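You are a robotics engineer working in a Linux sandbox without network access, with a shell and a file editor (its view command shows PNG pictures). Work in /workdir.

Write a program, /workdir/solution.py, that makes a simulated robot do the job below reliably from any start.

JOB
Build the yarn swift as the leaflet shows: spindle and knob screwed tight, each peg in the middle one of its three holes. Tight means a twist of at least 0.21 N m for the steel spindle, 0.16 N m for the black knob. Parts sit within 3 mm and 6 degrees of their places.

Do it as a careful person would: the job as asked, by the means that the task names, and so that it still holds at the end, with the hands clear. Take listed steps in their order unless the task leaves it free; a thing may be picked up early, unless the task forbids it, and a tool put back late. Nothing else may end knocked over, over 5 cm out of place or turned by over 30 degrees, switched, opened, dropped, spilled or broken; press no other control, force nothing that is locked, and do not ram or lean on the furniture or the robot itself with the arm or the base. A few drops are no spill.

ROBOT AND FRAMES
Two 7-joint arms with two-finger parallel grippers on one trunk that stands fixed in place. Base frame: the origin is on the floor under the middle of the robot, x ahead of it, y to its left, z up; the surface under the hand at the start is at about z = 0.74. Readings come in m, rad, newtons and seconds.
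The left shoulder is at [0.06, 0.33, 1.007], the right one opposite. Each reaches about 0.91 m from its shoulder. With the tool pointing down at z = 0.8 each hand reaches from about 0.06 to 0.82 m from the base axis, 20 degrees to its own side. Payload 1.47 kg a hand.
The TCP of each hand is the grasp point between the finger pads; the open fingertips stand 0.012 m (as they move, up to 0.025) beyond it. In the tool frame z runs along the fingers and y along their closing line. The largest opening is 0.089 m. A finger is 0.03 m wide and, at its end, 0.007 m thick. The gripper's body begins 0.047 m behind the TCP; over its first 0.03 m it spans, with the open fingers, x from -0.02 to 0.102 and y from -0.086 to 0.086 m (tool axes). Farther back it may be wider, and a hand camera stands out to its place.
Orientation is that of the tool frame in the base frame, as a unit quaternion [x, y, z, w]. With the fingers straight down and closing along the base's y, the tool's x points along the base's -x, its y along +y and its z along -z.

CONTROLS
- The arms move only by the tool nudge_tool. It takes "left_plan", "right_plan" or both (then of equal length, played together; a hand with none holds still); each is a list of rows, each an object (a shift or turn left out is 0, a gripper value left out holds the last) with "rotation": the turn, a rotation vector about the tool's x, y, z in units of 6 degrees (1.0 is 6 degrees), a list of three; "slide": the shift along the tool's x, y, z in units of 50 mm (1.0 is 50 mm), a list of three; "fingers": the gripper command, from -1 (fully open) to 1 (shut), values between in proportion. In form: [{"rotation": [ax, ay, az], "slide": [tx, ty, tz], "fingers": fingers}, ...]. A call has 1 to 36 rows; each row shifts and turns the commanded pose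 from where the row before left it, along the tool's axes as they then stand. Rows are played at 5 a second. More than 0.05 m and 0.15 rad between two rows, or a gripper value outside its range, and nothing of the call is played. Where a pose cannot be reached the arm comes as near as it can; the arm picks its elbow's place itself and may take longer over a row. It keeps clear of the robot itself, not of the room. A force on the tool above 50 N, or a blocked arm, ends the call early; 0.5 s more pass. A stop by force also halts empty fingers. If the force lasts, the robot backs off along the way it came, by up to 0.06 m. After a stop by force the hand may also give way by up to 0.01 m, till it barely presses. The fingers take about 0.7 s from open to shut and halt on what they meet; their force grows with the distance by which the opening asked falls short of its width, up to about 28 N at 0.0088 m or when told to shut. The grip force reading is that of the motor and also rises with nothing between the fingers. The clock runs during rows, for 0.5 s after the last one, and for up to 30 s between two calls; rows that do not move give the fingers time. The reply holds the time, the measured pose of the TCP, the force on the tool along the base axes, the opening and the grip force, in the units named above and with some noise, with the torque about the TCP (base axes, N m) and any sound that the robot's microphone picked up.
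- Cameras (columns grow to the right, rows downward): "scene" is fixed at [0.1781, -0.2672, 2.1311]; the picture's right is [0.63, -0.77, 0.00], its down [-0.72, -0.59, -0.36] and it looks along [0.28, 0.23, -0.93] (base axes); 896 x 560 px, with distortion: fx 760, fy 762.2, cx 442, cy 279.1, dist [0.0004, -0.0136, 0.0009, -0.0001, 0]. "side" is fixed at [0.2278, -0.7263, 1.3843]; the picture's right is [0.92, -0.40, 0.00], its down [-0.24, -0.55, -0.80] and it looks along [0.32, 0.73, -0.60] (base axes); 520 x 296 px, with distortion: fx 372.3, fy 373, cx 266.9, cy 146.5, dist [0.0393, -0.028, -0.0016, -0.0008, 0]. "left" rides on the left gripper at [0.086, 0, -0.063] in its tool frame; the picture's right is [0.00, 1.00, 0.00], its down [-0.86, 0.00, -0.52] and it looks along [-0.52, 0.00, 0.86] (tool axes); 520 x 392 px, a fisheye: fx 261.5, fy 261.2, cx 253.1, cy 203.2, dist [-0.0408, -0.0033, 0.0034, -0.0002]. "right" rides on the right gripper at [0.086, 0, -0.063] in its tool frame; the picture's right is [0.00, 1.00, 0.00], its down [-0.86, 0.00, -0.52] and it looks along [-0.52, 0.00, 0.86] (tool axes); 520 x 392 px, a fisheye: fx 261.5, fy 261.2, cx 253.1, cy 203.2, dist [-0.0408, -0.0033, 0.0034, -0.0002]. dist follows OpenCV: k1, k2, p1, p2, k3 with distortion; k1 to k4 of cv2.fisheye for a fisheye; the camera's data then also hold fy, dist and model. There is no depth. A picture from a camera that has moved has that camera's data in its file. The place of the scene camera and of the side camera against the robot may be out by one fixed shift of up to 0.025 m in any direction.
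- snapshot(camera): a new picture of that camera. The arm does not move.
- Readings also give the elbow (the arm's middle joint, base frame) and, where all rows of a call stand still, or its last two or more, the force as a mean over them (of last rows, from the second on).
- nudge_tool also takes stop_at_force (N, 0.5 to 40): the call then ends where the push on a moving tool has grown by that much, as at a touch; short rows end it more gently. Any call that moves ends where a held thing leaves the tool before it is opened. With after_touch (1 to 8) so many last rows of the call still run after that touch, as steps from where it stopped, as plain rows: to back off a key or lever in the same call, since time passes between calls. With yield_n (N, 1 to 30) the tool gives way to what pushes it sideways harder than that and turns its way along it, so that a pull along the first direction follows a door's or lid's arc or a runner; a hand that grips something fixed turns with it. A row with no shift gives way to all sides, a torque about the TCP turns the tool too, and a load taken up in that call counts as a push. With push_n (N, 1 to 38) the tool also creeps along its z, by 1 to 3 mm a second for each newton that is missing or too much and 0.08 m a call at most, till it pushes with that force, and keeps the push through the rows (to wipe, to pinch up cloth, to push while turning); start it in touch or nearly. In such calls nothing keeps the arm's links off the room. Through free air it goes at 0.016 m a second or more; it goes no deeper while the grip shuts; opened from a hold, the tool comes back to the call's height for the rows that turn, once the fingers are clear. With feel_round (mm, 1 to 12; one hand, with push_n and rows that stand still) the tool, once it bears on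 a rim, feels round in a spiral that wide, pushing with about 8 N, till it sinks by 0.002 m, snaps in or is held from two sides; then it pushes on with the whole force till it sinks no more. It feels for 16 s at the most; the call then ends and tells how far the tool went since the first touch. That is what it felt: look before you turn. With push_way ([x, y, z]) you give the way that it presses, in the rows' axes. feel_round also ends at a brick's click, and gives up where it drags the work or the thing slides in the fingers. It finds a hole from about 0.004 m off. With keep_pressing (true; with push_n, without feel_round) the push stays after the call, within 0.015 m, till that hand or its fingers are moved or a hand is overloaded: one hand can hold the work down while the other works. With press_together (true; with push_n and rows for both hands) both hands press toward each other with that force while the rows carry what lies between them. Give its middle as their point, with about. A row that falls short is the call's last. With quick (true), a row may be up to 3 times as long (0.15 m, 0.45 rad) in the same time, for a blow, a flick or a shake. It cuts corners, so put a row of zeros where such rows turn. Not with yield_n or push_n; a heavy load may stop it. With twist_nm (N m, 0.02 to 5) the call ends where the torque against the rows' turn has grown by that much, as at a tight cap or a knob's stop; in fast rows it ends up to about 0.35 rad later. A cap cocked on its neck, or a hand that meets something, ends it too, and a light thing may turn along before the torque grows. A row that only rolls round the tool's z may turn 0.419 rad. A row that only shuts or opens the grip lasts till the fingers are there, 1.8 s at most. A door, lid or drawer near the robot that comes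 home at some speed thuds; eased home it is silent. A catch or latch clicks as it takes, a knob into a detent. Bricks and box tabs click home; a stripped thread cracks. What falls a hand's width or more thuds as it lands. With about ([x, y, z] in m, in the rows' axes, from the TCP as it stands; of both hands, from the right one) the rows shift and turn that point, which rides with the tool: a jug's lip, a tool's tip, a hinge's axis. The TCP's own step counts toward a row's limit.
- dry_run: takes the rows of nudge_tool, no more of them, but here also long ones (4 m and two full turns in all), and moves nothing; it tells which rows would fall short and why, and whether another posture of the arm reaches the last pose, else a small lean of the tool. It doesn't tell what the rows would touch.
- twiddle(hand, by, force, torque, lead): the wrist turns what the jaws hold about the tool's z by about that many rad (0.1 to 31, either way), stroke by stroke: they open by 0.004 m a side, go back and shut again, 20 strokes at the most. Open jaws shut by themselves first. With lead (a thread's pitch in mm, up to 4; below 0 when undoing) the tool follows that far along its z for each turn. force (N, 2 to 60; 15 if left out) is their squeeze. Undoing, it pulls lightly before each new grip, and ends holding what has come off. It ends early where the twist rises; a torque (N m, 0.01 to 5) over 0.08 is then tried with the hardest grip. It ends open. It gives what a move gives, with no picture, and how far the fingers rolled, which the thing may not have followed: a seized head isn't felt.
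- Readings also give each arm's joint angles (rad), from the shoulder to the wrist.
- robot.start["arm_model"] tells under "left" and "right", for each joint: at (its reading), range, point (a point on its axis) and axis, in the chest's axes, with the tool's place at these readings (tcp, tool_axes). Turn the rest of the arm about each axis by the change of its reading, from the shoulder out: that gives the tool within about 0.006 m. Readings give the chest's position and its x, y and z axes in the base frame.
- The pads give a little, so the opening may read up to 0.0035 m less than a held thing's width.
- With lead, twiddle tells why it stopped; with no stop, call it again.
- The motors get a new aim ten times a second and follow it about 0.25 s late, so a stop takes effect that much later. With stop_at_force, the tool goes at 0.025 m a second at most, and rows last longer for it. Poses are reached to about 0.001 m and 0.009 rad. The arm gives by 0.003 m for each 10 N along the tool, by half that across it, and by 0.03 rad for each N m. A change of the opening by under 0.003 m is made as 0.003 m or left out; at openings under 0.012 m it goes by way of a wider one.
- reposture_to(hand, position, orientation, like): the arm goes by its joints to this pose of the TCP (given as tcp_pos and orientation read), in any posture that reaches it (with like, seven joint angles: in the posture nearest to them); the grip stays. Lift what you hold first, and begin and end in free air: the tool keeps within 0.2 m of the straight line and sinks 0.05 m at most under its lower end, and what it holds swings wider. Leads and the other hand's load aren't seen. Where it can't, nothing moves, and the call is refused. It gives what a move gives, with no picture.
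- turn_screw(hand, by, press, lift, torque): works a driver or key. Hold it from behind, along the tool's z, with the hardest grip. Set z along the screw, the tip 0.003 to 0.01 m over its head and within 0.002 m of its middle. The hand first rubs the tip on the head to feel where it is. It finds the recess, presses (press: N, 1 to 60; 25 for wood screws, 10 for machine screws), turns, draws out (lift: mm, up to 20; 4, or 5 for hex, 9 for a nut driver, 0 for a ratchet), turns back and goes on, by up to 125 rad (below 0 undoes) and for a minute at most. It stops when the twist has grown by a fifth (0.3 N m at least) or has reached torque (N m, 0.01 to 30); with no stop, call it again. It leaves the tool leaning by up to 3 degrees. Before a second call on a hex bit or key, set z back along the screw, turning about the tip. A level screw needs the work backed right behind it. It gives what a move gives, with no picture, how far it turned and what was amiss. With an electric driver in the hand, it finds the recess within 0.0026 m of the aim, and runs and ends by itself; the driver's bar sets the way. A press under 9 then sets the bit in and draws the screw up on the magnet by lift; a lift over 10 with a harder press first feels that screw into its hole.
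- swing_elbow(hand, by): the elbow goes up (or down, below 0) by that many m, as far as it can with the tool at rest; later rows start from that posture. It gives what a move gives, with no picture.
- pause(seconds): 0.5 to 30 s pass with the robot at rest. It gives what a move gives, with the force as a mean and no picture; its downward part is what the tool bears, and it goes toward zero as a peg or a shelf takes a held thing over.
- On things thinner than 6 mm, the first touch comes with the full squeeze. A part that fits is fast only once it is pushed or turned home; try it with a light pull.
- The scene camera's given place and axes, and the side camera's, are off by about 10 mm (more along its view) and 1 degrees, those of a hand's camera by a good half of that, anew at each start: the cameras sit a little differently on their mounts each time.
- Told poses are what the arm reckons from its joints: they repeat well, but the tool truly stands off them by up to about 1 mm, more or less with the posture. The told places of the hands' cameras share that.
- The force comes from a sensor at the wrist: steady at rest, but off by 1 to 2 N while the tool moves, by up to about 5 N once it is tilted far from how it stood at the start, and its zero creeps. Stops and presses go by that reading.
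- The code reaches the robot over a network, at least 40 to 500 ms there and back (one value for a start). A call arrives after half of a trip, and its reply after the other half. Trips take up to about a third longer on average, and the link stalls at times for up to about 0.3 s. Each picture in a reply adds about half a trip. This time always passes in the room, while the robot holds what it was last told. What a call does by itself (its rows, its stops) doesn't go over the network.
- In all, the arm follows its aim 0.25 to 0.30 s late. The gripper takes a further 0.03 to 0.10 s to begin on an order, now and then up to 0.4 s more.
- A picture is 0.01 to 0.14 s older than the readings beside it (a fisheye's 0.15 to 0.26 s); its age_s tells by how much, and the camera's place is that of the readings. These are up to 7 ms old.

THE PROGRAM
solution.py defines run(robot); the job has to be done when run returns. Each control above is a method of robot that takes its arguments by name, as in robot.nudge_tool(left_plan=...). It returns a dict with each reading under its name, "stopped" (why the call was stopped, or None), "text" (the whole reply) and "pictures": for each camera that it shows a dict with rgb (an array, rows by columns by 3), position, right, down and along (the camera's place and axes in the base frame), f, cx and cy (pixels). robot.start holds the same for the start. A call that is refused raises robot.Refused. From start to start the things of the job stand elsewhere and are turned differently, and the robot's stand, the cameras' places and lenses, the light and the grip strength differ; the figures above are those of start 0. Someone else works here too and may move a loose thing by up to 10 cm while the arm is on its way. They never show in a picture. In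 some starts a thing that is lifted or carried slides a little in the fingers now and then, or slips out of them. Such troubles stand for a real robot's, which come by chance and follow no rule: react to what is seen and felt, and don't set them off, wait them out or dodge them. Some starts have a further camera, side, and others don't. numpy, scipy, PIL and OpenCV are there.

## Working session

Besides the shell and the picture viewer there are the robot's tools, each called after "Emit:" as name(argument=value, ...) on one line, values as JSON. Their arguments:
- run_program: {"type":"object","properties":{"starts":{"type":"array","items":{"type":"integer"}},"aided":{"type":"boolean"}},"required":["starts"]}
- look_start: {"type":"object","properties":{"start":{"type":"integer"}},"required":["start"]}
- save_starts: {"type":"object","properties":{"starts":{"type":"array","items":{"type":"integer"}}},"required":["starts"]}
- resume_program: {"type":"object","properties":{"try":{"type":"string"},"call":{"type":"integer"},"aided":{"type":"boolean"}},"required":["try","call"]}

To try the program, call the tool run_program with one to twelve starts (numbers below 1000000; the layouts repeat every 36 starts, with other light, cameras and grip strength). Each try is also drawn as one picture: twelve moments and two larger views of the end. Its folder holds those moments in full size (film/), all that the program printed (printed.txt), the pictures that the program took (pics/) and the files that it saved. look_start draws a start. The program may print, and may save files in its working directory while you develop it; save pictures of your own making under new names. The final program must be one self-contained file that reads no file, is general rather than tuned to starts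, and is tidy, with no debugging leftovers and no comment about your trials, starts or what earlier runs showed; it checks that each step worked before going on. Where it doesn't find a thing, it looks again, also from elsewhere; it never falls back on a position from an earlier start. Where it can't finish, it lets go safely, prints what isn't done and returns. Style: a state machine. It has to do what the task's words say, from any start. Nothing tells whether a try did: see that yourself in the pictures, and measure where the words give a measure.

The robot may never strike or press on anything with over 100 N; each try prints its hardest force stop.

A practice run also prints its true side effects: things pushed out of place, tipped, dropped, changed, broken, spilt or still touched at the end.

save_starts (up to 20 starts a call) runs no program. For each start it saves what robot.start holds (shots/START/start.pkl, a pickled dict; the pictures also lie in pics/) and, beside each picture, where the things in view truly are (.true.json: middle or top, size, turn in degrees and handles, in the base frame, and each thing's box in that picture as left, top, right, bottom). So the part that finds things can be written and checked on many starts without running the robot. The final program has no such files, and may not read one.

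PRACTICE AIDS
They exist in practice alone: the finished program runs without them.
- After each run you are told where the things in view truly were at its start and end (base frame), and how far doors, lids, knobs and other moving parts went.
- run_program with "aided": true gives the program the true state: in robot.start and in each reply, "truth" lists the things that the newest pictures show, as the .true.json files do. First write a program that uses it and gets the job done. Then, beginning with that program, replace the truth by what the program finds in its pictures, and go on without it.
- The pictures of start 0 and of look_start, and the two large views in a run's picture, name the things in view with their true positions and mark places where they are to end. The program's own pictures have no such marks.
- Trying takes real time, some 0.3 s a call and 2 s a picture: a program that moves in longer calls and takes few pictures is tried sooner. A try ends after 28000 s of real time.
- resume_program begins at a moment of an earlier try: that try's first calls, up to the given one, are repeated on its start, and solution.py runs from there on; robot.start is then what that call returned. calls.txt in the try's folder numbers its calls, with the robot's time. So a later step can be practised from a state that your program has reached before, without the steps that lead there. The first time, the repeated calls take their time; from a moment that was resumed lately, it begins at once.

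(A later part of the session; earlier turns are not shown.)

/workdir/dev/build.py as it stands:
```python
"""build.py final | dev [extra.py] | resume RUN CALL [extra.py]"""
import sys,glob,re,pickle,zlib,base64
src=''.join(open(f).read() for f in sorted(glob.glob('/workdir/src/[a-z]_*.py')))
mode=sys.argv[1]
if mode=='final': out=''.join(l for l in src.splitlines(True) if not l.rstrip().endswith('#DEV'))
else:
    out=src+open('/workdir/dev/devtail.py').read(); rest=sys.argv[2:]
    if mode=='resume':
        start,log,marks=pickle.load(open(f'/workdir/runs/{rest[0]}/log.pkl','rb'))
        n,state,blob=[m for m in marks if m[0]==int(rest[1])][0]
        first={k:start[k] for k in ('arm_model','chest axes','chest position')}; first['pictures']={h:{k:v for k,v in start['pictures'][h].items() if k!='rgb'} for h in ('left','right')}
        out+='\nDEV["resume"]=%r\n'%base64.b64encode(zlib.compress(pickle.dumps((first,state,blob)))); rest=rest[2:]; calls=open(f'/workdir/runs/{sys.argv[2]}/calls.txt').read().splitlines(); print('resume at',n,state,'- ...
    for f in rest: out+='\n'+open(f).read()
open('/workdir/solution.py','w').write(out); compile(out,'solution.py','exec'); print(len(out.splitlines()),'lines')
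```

```bash
cd /workdir; cat src/f_skills.py
```

```text
# ---------------------------------------------------------------------------------------------
# Skills
# ---------------------------------------------------------------------------------------------

# Camera places, headings and tilts for the left hand; the right hand's are their mirror images.
SURVEY = (((0.68, 0.30, 1.11), 180, -22), ((0.55, 0.14, 1.07), -90, -15),
          ((0.55, 0.06, 1.07), 90, -15), ((0.50, 0.22, 1.05), 25, -10))
PARK = np.array([0.38, 0.44, 1.03])
TOUCH = 3.0
PECKS = np.array([(0, 0), (1, 0), (-1, 0), (0, 1), (0, -1), (2, 0), (-2, 0), (1, 1), (-1, -1), (1, -1), (-1, 1)]) * 1.2 * MM
PALM = 47 * MM
STROKE_END = 150 * DEG
TIGHTENING_STROKE = 0.8
SNUG, AMPLE_TWIST, HARDEST_TWIST = 0.13, 0.235, 0.36
GIVE = 0.3 * MM
ROTOR = ("beech arm", "walnut arm", "peg 1", "peg 2", "peg 3", "peg 4")


@dataclass
class Load:
    """A part in a hand. The body's pose is in the tool frame."""
    body: Body
    grip: Grip


class Hands:
    """Moves, looks, grips and releases, and keeps the scene up to date."""

    def __init__(self, robot):
        self.rig, self.scene = Rig(robot), Scene()
        self.loads, self.anchors, self.parked = {}, {}, set()
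        self.openings = dict.fromkeys(HANDS, WIDEST)

    def carried(self):
        return {hand: load.body.at(self.rig.pose(hand) @ load.body.pose) for hand, load in self.loads.items()}

    def planner(self, hand=None, targets=(), extra=()):
        """A planner for one hand, which minds the other, or for either. targets: loose parts or step names."""
        bodies = self.scene.bodies(but=targets) + list(extra)
        if hand and OTHER[hand] not in self.parked:
            bodies += [self.rig.gripper(OTHER[hand])] + [body for owner, body in self.carried().items() if owner != hand]
        built = self.scene.swift.bodies() if self.scene.swift else {}
        return Planner(self.rig.arms, np.vstack([self.scene.clutter] + [body.skin() for body in bodies]),
                       [built.get(target, target) for target in targets if target in built or isinstance(target, Body)])

    def outline_points(self, hand, opening=0.0):
        points = gripper(max(self.rig.opening(hand), opening)).skin
        return np.vstack([points, self.loads[hand].body.skin()]) if hand in self.loads else points

    def travel(self, hand, goal, opening=None, rest=0):
        """Goes over everything to the goal, and sets the fingers on the way."""
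        rig, start = self.rig, self.rig.pose(hand)
        low = hand in self.loads and not self.scene.missing(list(self.carried().values()))
        floor = TABLE + (0.04 if low else 0.12) * (norm((goal - start)[:2, 3]) > 0.06)
        rows = rig.rows(hand, self.planner(hand).route(hand, start, goal, self.outline_points(hand, opening or 0.0), floor))
        if opening is not None:
            rows.insert(len(rows) // 2, {**STILL, **fingers_row(opening)})
            self.openings[hand] = opening
        self.parked.discard(hand)
        rig.play(hand, rows + [STILL] * rest)
        if not rig.is_at(hand, goal, 6 * MM, 3 * DEG):
            note("travel fell short", hand, (goal - rig.pose(hand))[:3, 3] * 1000, rig.readings[f"{hand}_joint angles"])  #DEV
            rig.move(hand, moved(rig.pose(hand), max(PARK[2] - rig.pose(hand)[2, 3], 0) * UP))
            rig.reposture(hand, moved(goal, max(PARK[2] - goal[2, 3], 0) * UP))
            rig.move(hand, goal, rest=3)
            if not rig.is_at(hand, goal, 6 * MM, 3 * DEG):
                raise Mishap(f"the {hand} hand did not get to its goal")

    def parking(self, hand):
        return self.rig.arms[hand].upright(PARK * [1, SIDE[hand], 1])

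    def park(self, hand):
        if hand not in self.parked:
            self.travel(hand, self.parking(hand))
            if self.rig.has_drifted(hand):
                self.rig.reposture(hand, self.parking(hand))
            self.parked.add(hand)

    def survey(self):
        """Views of the whole table from both hands, which start and end empty and parked."""
        rig, views = self.rig, []
        for hand in HANDS:
            rig.set_fingers(hand, WIDEST)
            self.parked.discard(hand)
            for place, heading, tilt in SURVEY:
                tool = pointing_down(SIDE[hand] * heading * DEG, tilt * DEG)
                rig.reposture(hand, moved(tool, np.array(place) * [1, SIDE[hand], 1] - apply(tool, rig.mounts[hand][:3, 3])))
                rig.call("pause", seconds=0.5)
                views.append(rig.look(hand))
            rig.reposture(hand, self.parking(hand))
            self.parked.add(hand)
        return views

    def look_at(self, place, count):
        """Yields views of a place from different sides. A hand with a load looks past it, so as not to carry it far."""
        headings, hands = [], list(self.loads) or HANDS
        for _ in range(count):
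            opening = None if self.loads else WIDEST
            hand, tool = self.planner().viewpoint(place, hands, self.outline_points(hands[0], opening or 0.0), headings)
            self.park(OTHER[hand])
            self.travel(hand, tool, opening, rest=3)
            headings.append(attitude_of(tool)[0])
            yield self.rig.look(hand, self.carried().values())

    def sight_part(self, body, view):
        """Refits a loose part, or the block that it stands in, and gives the part's pose."""
        scene = self.scene
        seen = scene.fixtures["block"] if body in scene.socketed else body
        match = fit(seen, [view], scene.bodies(), LYING, reaches=(5, 4, 3, 3) if seen.kind == "spindle" else (8, 5, 3, 3))
        truth_note(self.rig, match.body)  #DEV
        note("sight", seen.kind, (match.body.place - seen.place) * 1000, match.share, match.count)  #DEV
        if not match:
            scene.remove(seen)
            raise Mishap(f"the {seen.kind} is not where it was")
        scene.move(seen, match.body.pose)
        return body.pose

    def sight_swift(self, views):
        swift = self.scene.swift
        before = swift.centre  #DEV
        swift.lost = not swift.locate(views, self.scene.around_swift() + list(self.carried().values()))
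        note("swift", (swift.centre - before) * 1000, np.degrees(list(swift.yaws.values())))  #DEV
        if swift.lost:
            raise Mishap("the swift is not where it was")

    def fit_slid(self, hand, views, spread):
        """The best fit of the part in the hand, from wherever it may have slid or tipped between the pads."""
        tool, held = self.rig.pose(hand), self.carried()[hand]
        down = unit(tool[2, 1] * tool[:3, 1] - UP)
        axes = np.c_[np.cross(tool[:3, 1], down), tool[:3, 1], down]
        guesses = [held.at(moved(tool @ turn(y=tip * DEG), drop * MM * down) @ self.loads[hand].body.pose)
                   for drop in (0, 4, 8, 13, 18) for tip in ((0, -6, 6, -14, 14) if held.shape.radius > 0.03 else (0,))]
        return max((fit(guess, views, self.scene.bodies(), spread, axes, (6, 4, 3, 3)) for guess in guesses),
                   key=lambda slid: slid.share * slid.count ** 0.25 - 0.5 * norm(rotation_between(held.pose, slid.body.pose)))

    def update_load(self, hand, match):
        tool, held = self.rig.pose(hand), self.carried()[hand]  #DEV
        truth_note(self.rig, match.body)  #DEV
        note("load", (match.body.middle - held.middle) @ tool[:3, :3] * 1000, np.degrees(rotation_between(held.pose, match.body.pose)), match.share, match.count)  #DEV
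        if match:
            self.loads[hand].body.pose = inverse(self.rig.pose(hand)) @ match.body.pose
        elif match.shown > 20:
            raise Mishap(f"the {match.body.kind} is askew in the fingers")

    def sight_load(self, hand, view):
        """Refits the part in the hand to the view of that hand's camera."""
        held = self.carried()[hand]
        match = fit(held, [view], self.scene.bodies(), (0.8, 0.2, 0.1, 0.2, 0.4, 0.2), view.tool[:3, :3], (5, 4, 3, 3))
        if not match or norm(match.body.middle - held.middle) > 1.6 * MM:
            slid = self.fit_slid(hand, [view], (0.3, 0.2, 4, 0.2, 3, 0.2))
            note("slid?", match.share, match.count, (match.body.middle - held.middle) @ view.tool[:3, :3] * 1000, slid.share, slid.count)  #DEV
            match = slid if slid.share > match.share - 0.03 else match
        self.update_load(hand, match)

    def measure_load(self, hand):
        """Refits the part in the hand to the views of both cameras, which face it from two sides."""
        match = self.fit_slid(hand, [self.rig.look(each) for each in HANDS], (4, 0.5, 4, 0.5, 4, 0.5))
        note("measure", match.share, match.count, match.shown)  #DEV
        if match:
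            self.update_load(hand, match)

    def examine_load(self, hand):
        """Shows the part in the hand to the other hand's camera."""
        viewer, place = OTHER[hand], np.array([0.45, 0.0, TABLE])
        holding = moved(pointing_down(-SIDE[hand] * 115 * DEG), place + 0.05 * UP)
        viewing = moved(pointing_down(SIDE[hand] * 110 * DEG, 35 * DEG), place) @ shift(0.042, 0, -0.091)
        points = np.vstack([apply(holding, self.outline_points(hand)), apply(viewing, gripper(WIDEST).skin)])
        lift = (self.planner().bare.rise(points) + 0.03) * UP
        self.park(viewer)
        self.travel(hand, moved(holding, lift))
        self.travel(viewer, moved(viewing, lift), WIDEST, rest=3)
        self.measure_load(hand)
        self.park(viewer)

    def shut(self, hand, width):
        self.rig.set_fingers(hand, 0.0)
        note("grip", self.rig.opening(hand) * 1000, self.rig.readings[f"{hand}_grip_force"], self.rig.force(hand))  #DEV
        if not -4.5 * MM < self.rig.opening(hand) - width < 2.5 * MM:
            raise Mishap("the fingers did not close on the part")

    def reach(self, stance, part_pose, sight):
        """Looks from above and goes down around a part. sight(view) gives the part's pose; so does this."""
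        rig, hand, tool = self.rig, stance.hand, stance.tool(part_pose)
        hover = max(HOVER, self.planner(hand).bare.rise(apply(tool, gripper(stance.opening).skin)) + 0.016)
        self.travel(hand, moved(tool, hover * UP), stance.opening, rest=3)
        part_pose = sight(rig.look(hand))
        tool = stance.tool(part_pose)
        above = moved(tool, hover * UP)
        if rig.play(hand, rig.rows(hand, [above] + straight(above, tool, 5 * MM)) + [STILL] * 2, stop_at_force=4):
            raise Mishap("the hand touched something on its way down")
        if not rig.is_at(hand, tool, 0.8 * MM, 1 * DEG):
            rig.move(hand, tool, rest=2)
        if not rig.is_at(hand, tool, 3 * MM, 3 * DEG):
            raise Mishap(f"the {hand} hand did not get down to the part")
        return part_pose

    def release(self, hand, opening=None, way=0.06 * UP):
        """Opens, unless told otherwise as wide as the hand came, and draws back."""
        rig = self.rig
        self.loads.pop(hand, None)
        self.anchors.pop(hand, None)
        path = straight(rig.pose(hand), moved(rig.pose(hand), way), 0.015)
        rig.play(hand, [fingers_row(opening or self.openings[hand])] + rig.rows(hand, path) + [STILL] * 3)

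    def back_off(self, hand):
        """Rises clear of the work. Only a part that comes along freely stays in the hand."""
        rig = self.rig
        if hand in self.loads and rig.opening(hand) > self.loads[hand].grip.width - 4.5 * MM:
            rise = self.planner(hand).bare.rise(apply(rig.pose(hand), self.outline_points(hand)), 2)
            if not rig.move(hand, moved(rig.pose(hand), max(rise + 0.01, 0.0) * UP), 4 * MM, stop_at_force=6):
                return
        self.release(hand)

    def take_up(self, stance, body, part_pose):
        """Notes a part as held; the fingers have centred it."""
        x, _, z = (inverse(self.rig.pose(stance.hand)) @ stance.tool(part_pose))[:3, 3]
        self.loads[stance.hand] = Load(body.at(shift(x, 0, z) @ inverse(stance.grip.tool)), stance.grip)

    def pick(self, body, stance):
        hand = stance.hand
        self.park(OTHER[hand])
        part_pose = self.reach(stance, body.pose, lambda view: self.sight_part(body, view))
        self.scene.remove(body)
        self.shut(hand, stance.grip.width)
        self.take_up(stance, body, part_pose)
        self.rig.move(hand, moved(self.rig.pose(hand), 0.03 * UP), 0.008)

    def hand_over(self, transfer):
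        rig, giver, receiver = self.rig, transfer.take.hand, transfer.receiver
        self.travel(giver, transfer.meeting @ inverse(self.loads[giver].body.pose))
        self.travel(receiver.hand, receiver.tool(transfer.meeting) @ shift(z=-STANDOFF), receiver.opening, rest=3)
        self.measure_load(giver)
        held = self.carried()[giver]
        tool = receiver.tool(held.pose)
        standoff = tool @ shift(z=-STANDOFF)
        path = straight(rig.pose(receiver.hand), standoff, 5 * MM) + straight(standoff, tool, 5 * MM)
        try:
            if rig.play(receiver.hand, rig.rows(receiver.hand, path) + [STILL] * 2, stop_at_force=4):
                raise Mishap("the hand touched the part that it was to take over")
            rig.move_exactly(receiver.hand, tool)
            self.shut(receiver.hand, receiver.grip.width)
        except Mishap:
            self.release(receiver.hand, way=(standoff - rig.pose(receiver.hand))[:3, 3])
            raise
        self.take_up(receiver, held, held.pose)
        self.release(giver, self.loads[giver].grip.width + 0.016, -STANDOFF * rig.pose(giver)[:3, 2])
        self.measure_load(receiver.hand)
        self.park(giver)

    def steady(self):
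        """Takes a hand that holds the swift back to its pose; it gives way at each touch of the other."""
        for hand, anchor in self.anchors.items():
            if not self.rig.is_at(hand, anchor, 0.7 * MM, 1 * DEG):
                self.rig.move(hand, anchor, 2 * MM, rest=1)

    def lower(self, hand, goal, rim=0.0, force=TOUCH):
        """Sinks until the load bears, slowly past a rim so high over the goal. Gives how high it stops."""
        self.steady()
        heights = [(self.rig.pose(hand) - goal)[2, 3]]
        while heights[-1] > -(4 + 0.65 * force) * MM:
            near = min(abs(heights[-1] - rim), abs(heights[-1])) < 8 * MM
            heights.append(heights[-1] - (1.5 if near else 5) * MM)
        self.rig.play(hand, self.rig.rows(hand, [moved(goal, height * UP) for height in heights]), stop_at_force=force)
        return (self.rig.pose(hand) - goal)[2, 3]

    def put_down(self, stance, part_pose):
        """Sets the load on the table; gives it as it lies there."""
        hand, goal = stance.hand, part_pose @ stance.variant
        load = self.loads[hand]
        self.travel(hand, moved(goal @ inverse(load.body.pose), 0.045 * UP), rest=3)
        self.sight_load(hand, self.rig.look(hand))
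        tool = goal @ inverse(load.body.pose)
        self.rig.move(hand, moved(tool, 0.04 * UP))
        gap = self.lower(hand, tool)
        note("put", gap * 1000)  #DEV
        if not -4.5 * MM < gap < 6 * MM:
            self.scene.avoid(load.body.at(goal))
            raise Mishap(f"the {load.body.kind} does not come to rest on the table there")
        self.release(hand, stance.opening)
        return load.body.at(part_pose @ stance.variant)

    def aim(self, step, view):
        """The step's seat, by the part that takes it as this view shows it."""
        self.sight_swift([view])
        swift, others = self.scene.swift, self.scene.bodies(but=[step.on]) + list(self.carried().values())
        base = swift.bodies()[step.on]
        match = fit(base, [view], others, (0.8, 0.8, 0, 0, 0, 0.5 if step.on in BARS else 0), reaches=(3, 3, 3))
        truth_note(self.rig, match.body)  #DEV
        note("aim", step.on, (match.body.place - base.place) * 1000, match.share, match.count)  #DEV
        return (match.body.pose @ inverse(base.pose) if match else np.eye(4)) @ swift.seat(step)

    def line_up(self, hand, step, variant):
        """Brings the load just over what takes it; gives the tool's pose for the part at home."""
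        rig, load = self.rig, self.loads[hand]
        aside = shift(y=0.04 if step.kind.endswith("arm") else 0.0)
        lookout = self.scene.swift.seat(step) @ variant @ aside @ inverse(load.body.pose)
        self.travel(hand, moved(lookout, (step.entry - step.home + 0.025) * UP), rest=3)
        view = rig.look(hand)
        self.sight_load(hand, view)
        home = self.aim(step, view) @ variant @ inverse(load.body.pose)
        entry = moved(home, (step.entry - step.home) * UP)
        rig.move(hand, moved(entry, 0.018 * UP))
        rig.move_exactly(hand, moved(entry, 5 * MM * UP))
        return home

    def let_in(self, hand, goal, rim, slack=3.5 * MM, force=TOUCH):
        """Lowers the load to within slack of the goal; where it meets a rim, it tries again a little aside."""
        rig = self.rig
        for aside in PECKS:
            gap = self.lower(hand, moved(goal, goal[:3, :2] @ aside * [1, 1, 0]), rim, force)
            note("gap", gap * 1000, rig.force(hand))  #DEV
            if gap < -4 * MM:
                raise Mishap("it meets nothing at its place")
            if gap < slack:
                return
            rim = gap
            rig.move(hand, moved(rig.pose(hand), 4 * MM * UP))
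        raise Mishap("it does not go home")

    def upright_grip(self, hand):
        """The tool's pose for holding the load, where it is now, as it was first gripped."""
        return self.carried()[hand].pose @ self.loads[hand].grip.tool

    def press(self, hand, seat):
        """Takes a peg that stands in its hole by the neck and pushes it home with the palm. Gives the gap that is left.

        The other hand bears down on the arm's far end in step, so that the arm stays level.
        """
        rig, holder, tool = self.rig, OTHER[hand], self.upright_grip(hand)
        peg = self.loads.pop(hand).body.at(seat)
        home = moved(tool, (apply(peg.pose, peg.shape.corners)[:, 2].max() - PALM - tool[2, 3]) * UP)

        def feel():
            rig.play(hand, [fingers_row(0.026)] + rig.rows(hand, straight(rig.pose(hand), tool, 5 * MM)))
            return self.lower(hand, home, 0.008)

        gap = feel()
        note("touch", gap * 1000)  #DEV
        for force in (12, 22, 32):
            rig.set_fingers(hand, 0.0)
            rig.shift_both({hand: home[:3, 3] - force * GIVE * UP, holder: self.anchors[holder][:3, 3] - 0.6 * force * GIVE * UP},
                           1.5 * MM, stop_at_force=38)
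            note("press", force, (rig.pose(hand) - home)[:3, 3] * 1000, (rig.pose(holder) - self.anchors[holder])[2, 3] * 1000, rig.force(hand), rig.force(holder))  #DEV
            gap = feel()
            note("touch", gap * 1000)  #DEV
            if gap < 0.6 * MM:
                break
        return gap

    def screw_in(self, hand, step):
        """Runs the load down its thread, stroke by stroke, until it bears."""
        rig, arm, width = self.rig, self.rig.arms[hand], self.loads[hand].grip.width
        start, centre = self.upright_grip(hand), self.carried()[hand].place
        needed, turned = step.drive / PITCH * 2 * np.pi + 1.0, arm.twist(start) + STROKE_END
        seated = self.turn_about(hand, centre, -turned, ROW_TURN, push_n=3, twist_nm=SNUG)
        for stroke in itertools.count():
            note("stroke", turned, (rig.pose(hand) - start)[:3, 3] * 1000, rig.force(hand), rig.readings[f"{hand}_moment"][2], seated)  #DEV
            if stroke == 1 and not rig.move(hand, moved(rig.pose(hand), 4 * MM * UP), 0.7 * MM, stop_at_force=1.8):
                raise Mishap("its thread has not caught")
            if stroke >= 1 and (seated or turned > needed - 0.5):
                return
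            regrip = arm.upright(start[:3, 3] - turned / needed * step.drive * UP, arm.twist(rig.pose(hand)))
            rig.play(hand, [fingers_row(width + 0.012)] + rig.rows(hand, straight(rig.pose(hand), regrip, 5 * MM))
                     + rig.roll_rows(arm.twist(regrip) - STROKE_END) + [STILL, fingers_row(0.0)])
            self.loads[hand].body.pose = inverse(self.loads[hand].grip.tool)
            angle = min(arm.twist(rig.pose(hand)) + STROKE_END, needed - turned)
            seated = rig.play(hand, rig.roll_rows(angle), push_n=3, twist_nm=SNUG)
            turned += angle

    def reach_swift(self, stance, name):
        """Goes down around a fitted part."""
        def sight(view):
            self.sight_swift([view])
            return self.scene.swift.bodies()[name].pose

        self.reach(stance, self.scene.swift.bodies()[name].pose, sight)

    def hold_swift(self, stance, name):
        self.reach_swift(stance, name)
        self.shut(stance.hand, stance.grip.width)
        self.anchors[stance.hand] = self.rig.pose(stance.hand)

    def tighten(self, stance, step):
        """Turns a screw on, stroke by stroke, until two strokes end with a twist to spare. Gives the lesser of the best two."""
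        rig, hand, twists = self.rig, stance.hand, [0.0, 0.0]
        self.reach_swift(stance, step.name)
        centre, start = self.scene.swift.centre, rig.pose(hand)
        zero = rig.torque(hand, centre)
        for _ in range(8):
            self.shut(hand, stance.grip.width)
            if self.turn_about(hand, centre, -TIGHTENING_STROKE, 0.04, twist_nm=HARDEST_TWIST):
                twists.append(0.8 * HARDEST_TWIST)
            else:
                twists.append(rig.torque(hand, centre) - zero)
            note("torque", twists[-1], zero, np.degrees(norm(rotation_between(start, rig.pose(hand)))), yaw_note(rig, hand))  #DEV
            if sorted(twists)[-2] > AMPLE_TWIST:
                break
            rig.play(hand, [fingers_row(stance.opening)] + rig.rows(hand, straight(rig.pose(hand), start, 5 * MM)) + [STILL])
        self.release(hand)
        return sorted(twists)[-2]

    def turn_about(self, hand, centre, angle, step, **options):
        """Turns the tool about the upright line through centre, at the height of the TCP."""
        tool, count = self.rig.pose(hand), int(abs(angle) / step) + 1
        about = apply(inverse(tool), np.r_[centre[:2], tool[2, 3]])
        rows = [{"rotation": (UP @ tool[:3, :3] * angle / count / (6 * DEG)).tolist()}] * count
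        return self.rig.play(hand, rows, about=about.tolist(), **options)
```

```bash
cd /workdir; cat src/g_machine.py; cat dev/devtail.py
```

```text
# ---------------------------------------------------------------------------------------------
# The state machine
# ---------------------------------------------------------------------------------------------

class State(Enum):
    SURVEY = auto()
    NEXT_STEP = auto()
    CLEAR_WAY = auto()
    TURN_ARMS = auto()
    FETCH = auto()
    HAND_OVER = auto()
    MOUNT = auto()
    CHECK = auto()
    TIGHTEN = auto()
    INSPECT = auto()
    RECOVER = auto()
    SEARCH = auto()
    SET_DOWN = auto()
    GIVE_UP = auto()
    DONE = auto()


PEG_STATION = 115 * DEG
MOST_MISHAPS = 9


class Builder(Hands):
    """Each state is the method of its name, which gives the next state."""

    def __init__(self, robot):
        super().__init__(robot)
        self.step = STEPS[0]
        self.transfer = None
        self.turning = 0.0
        self.mishaps = Counter()
        self.interrupted = State.SURVEY
        self.trouble_spot = None

    def run(self, state=State.SURVEY):
        while state is not State.DONE:
            mark(self, state)  #DEV
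            try:
                state = getattr(self, f"on_{state.name.lower()}")()
            except Mishap as mishap:
                print(f"{self.step.name}: {mishap}")
                note("MISHAP", mishap)  #DEV
                self.mishaps[self.step] += 1
                if state not in (State.RECOVER, State.SEARCH):
                    self.interrupted = state
                state = State.RECOVER if self.mishaps[self.step] <= MOST_MISHAPS else State.GIVE_UP

    def on_survey(self):
        rig, self.scene = self.rig, Scene()
        for hand in HANDS:
            rig.reposture(hand, self.parking(hand))
        views, bars = self.survey(), []
        for kind in BARS:
            bars += [part(kind, guess) for guess in candidates(kind, np.eye(4), views, bars, WHOLE_TABLE, TABLE, 1)]
        rig.mounts = calibrate(views, bars, rig.mounts)
        self.scene.loose = [body for body in bars if judge(body, views, bars)]
        if not self.find_all(views):
            return State.GIVE_UP
        self.scene.lay_out(views)
        return State.NEXT_STEP

    def further_views(self):
        """Yields more and more views: of the likely places, of the whole table, then of its parts from close by."""
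        scene = self.scene
        if self.trouble_spot is not None:
            yield list(self.look_at(self.trouble_spot, 2))
        if self.loads:
            self.on_set_down()
        if "block" in scene.fixtures and {"peg", "spindle"} & set(scene.missing([])):
            yield list(self.look_at(scene.fixtures["block"].middle + 0.04 * UP, 2))
        self.park_both()
        yield self.survey()
        for x, y in itertools.product((0.62, 0.4), (-0.25, 0.0, 0.25)):
            yield list(self.look_at(np.array([x, y, TABLE + 0.04]), 2))

    def find_all(self, views):
        """Takes stock, and looks from elsewhere as long as something is missing. True if nothing is."""
        for more in itertools.chain([[]], self.further_views()):
            views += more
            missing = self.scene.take_stock(views, list(self.carried().values()))
            note("missing", missing)  #DEV
            if not missing:
                return True
        print("Not found: " + ", ".join(missing))
        return False

    def peg_hand(self):
        return "left" if self.scene.fixtures["block"].place[1] > self.scene.swift.centre[1] else "right"

    def peg_turn(self, step):
        """How far the arms must turn, clockwise where it is far, to bring a peg's hole to its station."""
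        swift = self.scene.swift
        angle = SIDE[self.peg_hand()] * PEG_STATION - bearing(swift.seat(step)[:3, 3] - swift.centre)
        return wrap(angle + 135 * DEG) - 135 * DEG

    def arms_offset(self):
        """How far the arms must turn to stand to the feet as in the leaflet."""
        yaws = self.scene.swift.yaws
        return wrap(yaws["beech foot"] + STEP["beech arm"].angle - yaws["beech arm"] + 60 * DEG, np.pi) - 60 * DEG

    def on_next_step(self):
        scene, swift = self.scene, self.scene.swift
        for step in swift.fitted:
            if step.torque and step not in swift.tight:
                self.step = step
                self.turning = wrap(self.arms_offset(), np.pi / 2) if step.kind == "knob" else 0.0
                return State.TURN_ARMS if abs(self.turning) > 6 * DEG else State.TIGHTEN
        pending = swift.pending()
        if not pending:
            self.turning = self.arms_offset()
            return State.TURN_ARMS if abs(self.turning) > 3 * DEG else State.INSPECT
        for step in pending if pending[0].kind == "peg" else pending[:1]:
            if body := scene.seated(step):
                scene.remove(body)
                swift.add(step)
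                return State.NEXT_STEP
        self.step = pending[0]
        if self.step.kind == "peg":
            self.step = max(pending, key=self.peg_turn)
            self.turning = self.peg_turn(self.step)
            if abs(self.turning) > 20 * DEG:
                return State.TURN_ARMS
        return State.CLEAR_WAY if scene.in_the_way(swift, self.step) else State.FETCH

    def free_spots(self, planner, body, for_both):
        """Yields poses on free spots for each of the part's attitudes, the usual one first."""
        room = FEET_ROOM if body.kind in ("spacer", "spindle", "beech arm", "walnut foot") else ARMS_ROOM
        for attitude in ATTITUDES[body.kind]:
            yield planner.free_spots(body, attitude, self.scene.area, self.scene.swift.centre, room + 0.012, for_both)

    def plan_aside(self, body, for_both=False):
        """A transfer that lays the part on a free spot, as near as can be to its usual attitude."""
        planner = self.planner(targets=[body])
        transfers = (planner.carry(body, GRIPS[body.kind], np.eye(4), spots) for spots in self.free_spots(planner, body, for_both))
        return next(filter(None, transfers), None)

    def lay_aside(self, body, transfer):
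        self.pick(body, transfer.take)
        self.scene.loose.append(self.put_down(transfer.give, np.eye(4)))

    def on_clear_way(self):
        for body in sorted(self.scene.in_the_way(self.scene.swift, self.step), key=lambda body: body.shape.radius):
            if transfer := self.plan_aside(body):
                note("aside", body.kind, transfer.take.hand, transfer.cost, transfer.give.variant[:2, 3])  #DEV
                self.lay_aside(body, transfer)
                return State.NEXT_STEP
        raise Mishap("the parts in the way cannot be moved")

    def mounting(self):
        """The pose at which the step's part is let go or begins to turn, and what the hand must be able to do there."""
        step = self.step
        options = {"rise": step.entry - step.home + 0.03}
        if step.torque:
            options["sequel"] = lambda tool: [tool @ turn(z=angle) for angle in np.arange(0.5, 4.1, 0.5)]
        return moved(self.scene.swift.seat(step), step.drive * UP * bool(step.torque)), options

    def plan_fetch(self, body):
        planner, (seat, options) = self.planner(targets=[body]), self.mounting()
        grips = [grip for grip in GRIPS[body.kind] if grip.mounts]
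        hands = [self.peg_hand()] if body.kind == "peg" else HANDS
        return (planner.carry(body, grips, seat, symmetries(body.kind), hands, **options)
                or planner.hand_over(body, grips, seat, symmetries(body.kind), hands, **options))

    def on_fetch(self):
        body = self.scene.part_for(self.step)
        self.transfer = transfer = self.plan_fetch(body)
        if transfer is None:
            if transfer := self.plan_aside(body, for_both=True):
                note("regrasp", body.kind, transfer.take.hand, transfer.cost, transfer.give.variant[:2, 3])  #DEV
                self.lay_aside(body, transfer)
                return State.NEXT_STEP
            raise Mishap(f"there is no way to grip the {body.kind}")
        note("plan", transfer.take.hand, transfer.give.hand, transfer.take.cost, transfer.take.grip.cost, transfer.give.cost, transfer.take.opening * 1000)  #DEV
        self.pick(body, transfer.take)
        return State.HAND_OVER if transfer.receiver else State.MOUNT

    def on_hand_over(self):
        self.hand_over(self.transfer)
        return State.MOUNT

    def on_mount(self):
        step, swift, hand = self.step, self.scene.swift, self.transfer.give.hand
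        seat, options = self.mounting()
        give = self.planner(hand).stance(hand, self.loads[hand].grip, seat, symmetries(step.kind), False, **options)
        if give is None:
            raise Mishap("the hand cannot take it to its place")
        if step is STEPS[0]:
            self.put_down(give, seat)
            swift.add(step)
        elif step.kind == "peg":
            self.hold_arm(OTHER[hand])
            self.let_in(hand, self.line_up(hand, step, give.variant), step.drive, step.drive - 2.5 * MM, 8)
            swift.add(step, step.drive)
            swift.add(step, self.press(hand, swift.seat(step)))
            self.release(hand, 0.04, 0.09 * UP)
            self.release(OTHER[hand])
        else:
            home = self.line_up(hand, step, give.variant)
            self.let_in(hand, moved(home, step.drive * UP), step.entry - step.home - step.drive)
            if step.torque:
                self.screw_in(hand, step)
            swift.add(step)
            self.release(hand, give.opening)
        return State.CHECK

    def hold_arm(self, hand):
        """Grips the far end of the arm that takes the peg, so that it cannot tip."""
        swift, step = self.scene.swift, self.step
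        arm = swift.bodies()[step.on].pose
        stance = self.planner(hand, ROTOR).hold([hand], ARM_HOLDS, arm, [turn(z=step.angle + np.pi)])
        if stance is None:
            raise Mishap("there is no way to hold the arm")
        self.hold_swift(stance, step.on)

    def on_check(self):
        view = self.rig.look(self.transfer.give.hand)
        self.sight_swift([view])
        self.confirm(self.step, [view])
        return State.NEXT_STEP

    def confirm(self, step, views):
        """Makes sure that a fitted part is at its place."""
        swift = self.scene.swift
        body = swift.bodies()[step.name]
        match = fit(body, views, self.scene.bodies(but=[step.name]), (0.7, 0.7, 3, 0, 0, 0), reaches=(5, 4, 3, 3))
        truth_note(self.rig, body)  #DEV
        note("check", step.name, (match.body.place - body.place) * 1000, match.share, match.count, match.shown)  #DEV
        if match.refuted:
            del swift.fitted[step]
            raise Mishap(f"the {step.name} is not at its place")

    def plan_tightening(self):
        """A stance that holds a foot, the foot's name, and a stance of the other hand that turns the screw."""
        step, swift, arms, holds, best = self.step, self.scene.swift, self.rig.arms, [], (np.inf,)
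        bodies, grips = swift.bodies(), COLLAR_HOLDS if step.kind == "spindle" else GRIPS["knob"][:1]
        for name in FEET:
            planner = self.planner(targets=[name])
            holds += [(holder, name) for hand, grip, end in itertools.product(HANDS, FOOT_HOLDS, symmetries(name))
                      if (holder := planner.stance(hand, grip, bodies[name].pose, [end]))]
        for holder, name in sorted(holds, key=lambda hold: hold[0].cost):
            if holder.cost + 2.0 > best[0]:
                break
            holding = Body("gripper", gripper(holder.opening), holder.tool(bodies[name].pose))
            beside = cKDTree(arms[holder.hand].span(holding.pose))
            hand = OTHER[holder.hand]
            worker = self.planner(targets=[step.name], extra=[holding]).hold(
                [hand], grips, bodies[step.name].pose, symmetries(step.kind),
                sequel=lambda tool: arc(tool, swift.centre, -TIGHTENING_STROKE, 0.27),
                penalty=lambda tool: 30 * max(0.28 - beside.query(arms[hand].span(tool))[0].min(), 0))
            if worker and holder.cost + worker.cost < best[0]:
                best = holder.cost + worker.cost, holder, name, worker
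        if len(best) == 1:
            raise Mishap("there is no way to hold the feet")
        note("tighten plan", best[0], len(holds))  #DEV
        return best[1:]

    def on_tighten(self):
        holder, foot, worker = self.plan_tightening()
        self.park(worker.hand)
        self.hold_swift(holder, foot)
        twist = self.tighten(worker, self.step)
        self.park(worker.hand)
        self.release(holder.hand)
        if twist < self.step.torque:
            raise Mishap("it does not get tight")
        print(f"{self.step.name}: tightened with {twist:.2f} N m")
        self.scene.swift.tight.add(self.step)
        return State.NEXT_STEP

    def on_turn_arms(self):
        swift, planner = self.scene.swift, self.planner(targets=ROTOR)
        bodies = swift.bodies()
        for angle in self.turning * np.array([1, 0.5, 0.25]):
            stances = {name: planner.hold(HANDS, ARM_HOLDS, bodies[name].pose, symmetries(name),
                                          sequel=lambda tool: arc(tool, swift.centre, angle, 0.15)) for name in ARMS}
            if name := min(filter(stances.get, stances), key=lambda name: stances[name].cost, default=None):
                break
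        else:
            raise Mishap("there is no way to turn the arms")
        stance = stances[name]
        note("turn", name, stance.hand, stance.cost, np.degrees(angle))  #DEV
        self.park(OTHER[stance.hand])
        yaw = swift.yaws[name]
        self.hold_swift(stance, name)
        angle += yaw - swift.yaws[name]
        self.turn_about(stance.hand, swift.centre, angle, 0.08)
        note("turned", self.rig.force(stance.hand))  #DEV
        swift.spin(ARMS, angle)
        self.release(stance.hand)
        self.sight_swift([self.rig.look(stance.hand)])
        return State.NEXT_STEP

    def on_inspect(self):
        views = list(self.look_at(self.scene.swift.centre + 0.1 * UP, 2))
        self.sight_swift(views)
        for step in STEPS[-5:]:
            self.confirm(step, views)
        self.park_both()
        self.report()
        return State.DONE

    def park_both(self, but=()):
        for hand in sorted(set(HANDS) - set(but), key=lambda hand: -self.rig.pose(hand)[2, 3]):
            self.park(hand)

    def free_hands(self):
        """Lifts a load out of the work, then lets go of whatever else is held."""
        for hand in sorted(set(HANDS) - self.parked, key=lambda hand: hand not in self.loads):
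            self.back_off(hand)

    def on_recover(self):
        busy = list(self.loads) or set(HANDS) - self.parked or HANDS
        x, y, _ = np.mean([self.rig.pose(hand)[:3, 3] for hand in busy], 0)
        self.trouble_spot = np.array([x, y, TABLE + 0.04])
        self.free_hands()
        self.park_both(but=self.loads)
        return State.SURVEY if self.interrupted is State.SURVEY else State.SEARCH

    def on_search(self):
        if not self.find_all(list(self.look_at(self.trouble_spot, 2))):
            return State.GIVE_UP
        if not self.loads:
            if not self.scene.swift.fitted:
                self.scene.swift = self.scene.choose_site()
            return State.NEXT_STEP
        (hand, load), = self.loads.items()
        if self.interrupted not in (State.HAND_OVER, State.MOUNT) or self.mishaps[self.step] % 3 == 0:
            return State.SET_DOWN
        if self.interrupted is State.MOUNT and load.body.kind not in BARS:
            self.examine_load(hand)
        return self.interrupted

    def on_set_down(self):
        """Lays the load on a free spot: as it usually lies if the hand can, else as it is held."""
        (hand, load), = self.loads.items()
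        body, planner = self.carried()[hand], self.planner(hand)
        grip = Grip(inverse(load.body.pose), load.grip.width, 0.0, False)
        as_held = planner.free_spots(body, pose(body.pose[:3, :3]), self.scene.area, self.scene.swift.centre, ARMS_ROOM, True)
        for spots in itertools.chain(self.free_spots(planner, body, True), [as_held]):
            if stance := planner.stance(hand, grip, np.eye(4), spots, False):
                self.scene.loose.append(self.put_down(stance, np.eye(4)))
                return State.NEXT_STEP
        raise Mishap(f"there is no room to lay the {body.kind} down")

    def on_give_up(self):
        for action in (self.free_hands, lambda: self.loads and self.on_set_down(), self.park_both):
            try:
                action()
            except Mishap as mishap:
                print(f"while letting go: {mishap}")
        self.report()
        return State.DONE

    def report(self):
        swift = self.scene.swift or Swift(None, 0.0)
        undone = [f"{step.name} not fitted" for step in swift.pending()]
        undone += [f"{step.name} not tight" for step in swift.fitted if step.torque and step not in swift.tight]
        undone += [f"{step.name} not home" for step, gap in swift.fitted.items() if gap > 3 * MM]
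        undone += ["the finished swift not found again"] * swift.lost
        print("Not done: " + "; ".join(undone) if undone else "The swift is built.")


def run(robot):
    Builder(robot).run()


# ---- development wrapper (never in the final program) ----
import pickle, time, traceback, base64, zlib
DEV = {"log": [], "marks": [], "notes": [], "resume": None, "quiet": False, "hook": None}


def _fmt(v):
    if isinstance(v, (float, np.floating)): return "%.2f" % v
    if isinstance(v, np.ndarray): return "[" + " ".join("%.1f" % a if abs(a) >= 1 or a == 0 else "%.2f" % a for a in v.ravel()) + "]"
    return str(v)


def note(*a):
    DEV["notes"].append("   %d " % len(DEV["log"]) + " ".join(map(_fmt, a)))
    if DEV.get("echo"): print(DEV["notes"][-1])


def truth_note(rig, body):
    """how far the estimate is from the truth (aided runs)"""
    if not DEV["log"]: return
    T = [t for t in DEV["log"][-1][2].get("truth", []) if "centre" in t and body.kind in t["name"] and (body.kind != "peg" or "block" not in t["name"])]
    if T:
        t = min(T, key=lambda t: norm(body.middle - t["centre"])); d = (body.middle - t["centre"]) * 1000
        if norm(d) > 1.6: note("  ERR", body.kind, d, "tilt", t["tilt"], np.degrees(lean(body.pose)))


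def yaw_note(rig, hand):
    if "truth" not in rig.readings: return ""
    T = rig.robot.snapshot(camera=hand)["truth"]
    return " ".join("%s=%.0f" % (t["name"].split()[-1][:4], t["yaw"]) for t in T if any(k in t["name"] for k in ("spindle", "knob", "walnut foot")))


def _freeze(b):
    return pickle.dumps(_plain({k: v for k, v in vars(b).items() if k != "rig"} | {"mounts": b.rig.mounts}, {}))


def _plain(o, memo):
    if isinstance(o, Shape): return ("@shape", next(k for k, s in SHAPES.items() if s is o))
    if isinstance(o, Step): return ("@step", o.name)
    if isinstance(o, Enum): return ("@state", o.name)
    if isinstance(o, Counter): return ("@counter", [(_plain(k, memo), v) for k, v in o.items()])
    if isinstance(o, dict): return ("@dict", [(_plain(k, memo), _plain(v, memo)) for k, v in o.items()])
    if isinstance(o, (list, set, tuple)): return ("@" + type(o).__name__, [_plain(v, memo) for v in o])
    if type(o).__name__ == "View": return None
    if hasattr(o, "__dict__"):
        if id(o) in memo: return ("@ref", memo[id(o)])
        memo[id(o)] = n = len(memo)
        return ("@obj", type(o).__name__, n, _plain(vars(o), memo))
    return o


def _thaw(o, memo):
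    if not isinstance(o, tuple): return o
    t = o[0]
    if t == "@shape": return SHAPES[o[1]]
    if t == "@step": return STEP[o[1]]
    if t == "@state": return State[o[1]]
    if t == "@counter": return Counter({_thaw(k, memo): v for k, v in o[1]})
    if t == "@dict": return {_thaw(k, memo): _thaw(v, memo) for k, v in o[1]}
    if t == "@ref": return memo[o[1]]
    if t == "@obj":
        c = globals()[o[1]]
        x = memo[o[2]] = Scene() if c is Scene else object.__new__(c)
        vars(x).update(_thaw(o[3], memo)); return x
    return {"@list": list, "@set": set, "@tuple": tuple}[t](_thaw(v, memo) for v in o[1])


def mark(b, state):
    DEV["marks"].append((len(DEV["log"]), state.name, _freeze(b)))
    if state is not State.NEXT_STEP:
        DEV["notes"].append("%d t=%.0f %s %s" % (len(DEV["log"]), b.rig.readings.get("time_s", 0), state.name, b.step.name))
        if DEV.get("echo"): print(DEV["notes"][-1])
    if DEV["hook"]: DEV["hook"](b, state)


def restore(robot, blob):
    b = Builder(robot); d = _thaw(pickle.loads(blob), {})
    b.rig.mounts = d.pop("mounts"); vars(b).update(d); return b


class Logger:
    def __init__(s, robot, start): s.robot, s.start, s.Refused = robot, start, robot.Refused
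    def __getattr__(s, name):
        def f(**k):
            try: r = getattr(s.robot, name)(**k)
            except s.Refused as e:
                DEV["log"].append((name, k, str(e))); note("REFUSED", name, e); raise
            DEV["log"].append((name, k, r))
            for line in r["text"].split("\n"):
                if any(w in line for w in ("heard", "out of reach", "left the tool", "blocked", "fell short", "kept clear")): note("!!", line[:200])
            return r
        return f


def run(robot):
    t0 = time.time(); start = robot.start
    if DEV["resume"]:
        first, state, blob = pickle.loads(zlib.decompress(base64.b64decode(DEV["resume"])))
        start = {**first, **{k: v for k, v in start.items() if k != "pictures"}}
    try:
        lg = Logger(robot, start)
        if DEV["resume"]:
            lg.start = {**start, **lg.pause(seconds=0.5), "pictures": first["pictures"]}
            b = restore(lg, blob)
            DEV.get("main", lambda b, s: b.run(s))(b, State[state])
        else: Builder(lg).run()
    except Exception:
        print(traceback.format_exc()[-700:])
    finally:
        print("calls", len(DEV["log"]), "real %.0f" % (time.time() - t0))
        open("notes.txt", "w").write("\n".join(DEV["notes"]) + "\n")
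        pickle.dump((start, DEV["log"], DEV["marks"]), open("log.pkl", "wb"))
```

```bash
cd /workdir; python3 dev/build.py dev; cat dev/stats.py
```

```text
2484 lines
import sys,re,glob
pat=sys.argv[1]; what=sys.argv[2]
for d in sorted(glob.glob(f'/workdir/runs/{pat}_*'),key=lambda d:int(d.split('start')[1])):
    L=open(d+'/notes.txt').read().splitlines(); out=[]; cur=None
    for l in L:
        m=re.match(r'(\d+) t=\d+ (\S+) (.*)',l)
        if m:
            cur=[m[2],m[3],[]]; out.append(cur); continue
        if cur: cur[2].append(l.split(None,1)[1])
    res=[]
    for st,step,ls in out:
        sh=''.join(w[:2] if not w.isdigit() else w for w in step.split())
        if what=='peck' and st=='MOUNT':
            g=[l.split()[1] for l in ls if l.startswith('gap')]
            if g: res.append('%s:%s'%(sh,','.join('%.0f'%float(x) for x in g)))
        if what=='torque' and st=='TIGHTEN':
            res.append('\n   %s grip %s: '%(sh,[l.split()[2] for l in ls if l.startswith('grip')][-1:])+' '.join('%s@%.0f'%(l.split()[1],float(l.split()[3])) if l.startswith('torque') else '|' for l in ls if l.startswith(('torque','grip'))))
        if what=='press' and st=='MOUNT' and 'peg' in step:
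            res.append('\n   %s '%sh+' '.join(l.split('[')[0].strip()+(l[l.index('['):l.index(']')+1] if l.startswith('press') else '') for l in ls if l.startswith(('gap','touch','press'))))
    print(d.split('_')[-1],' '.join(res))
```

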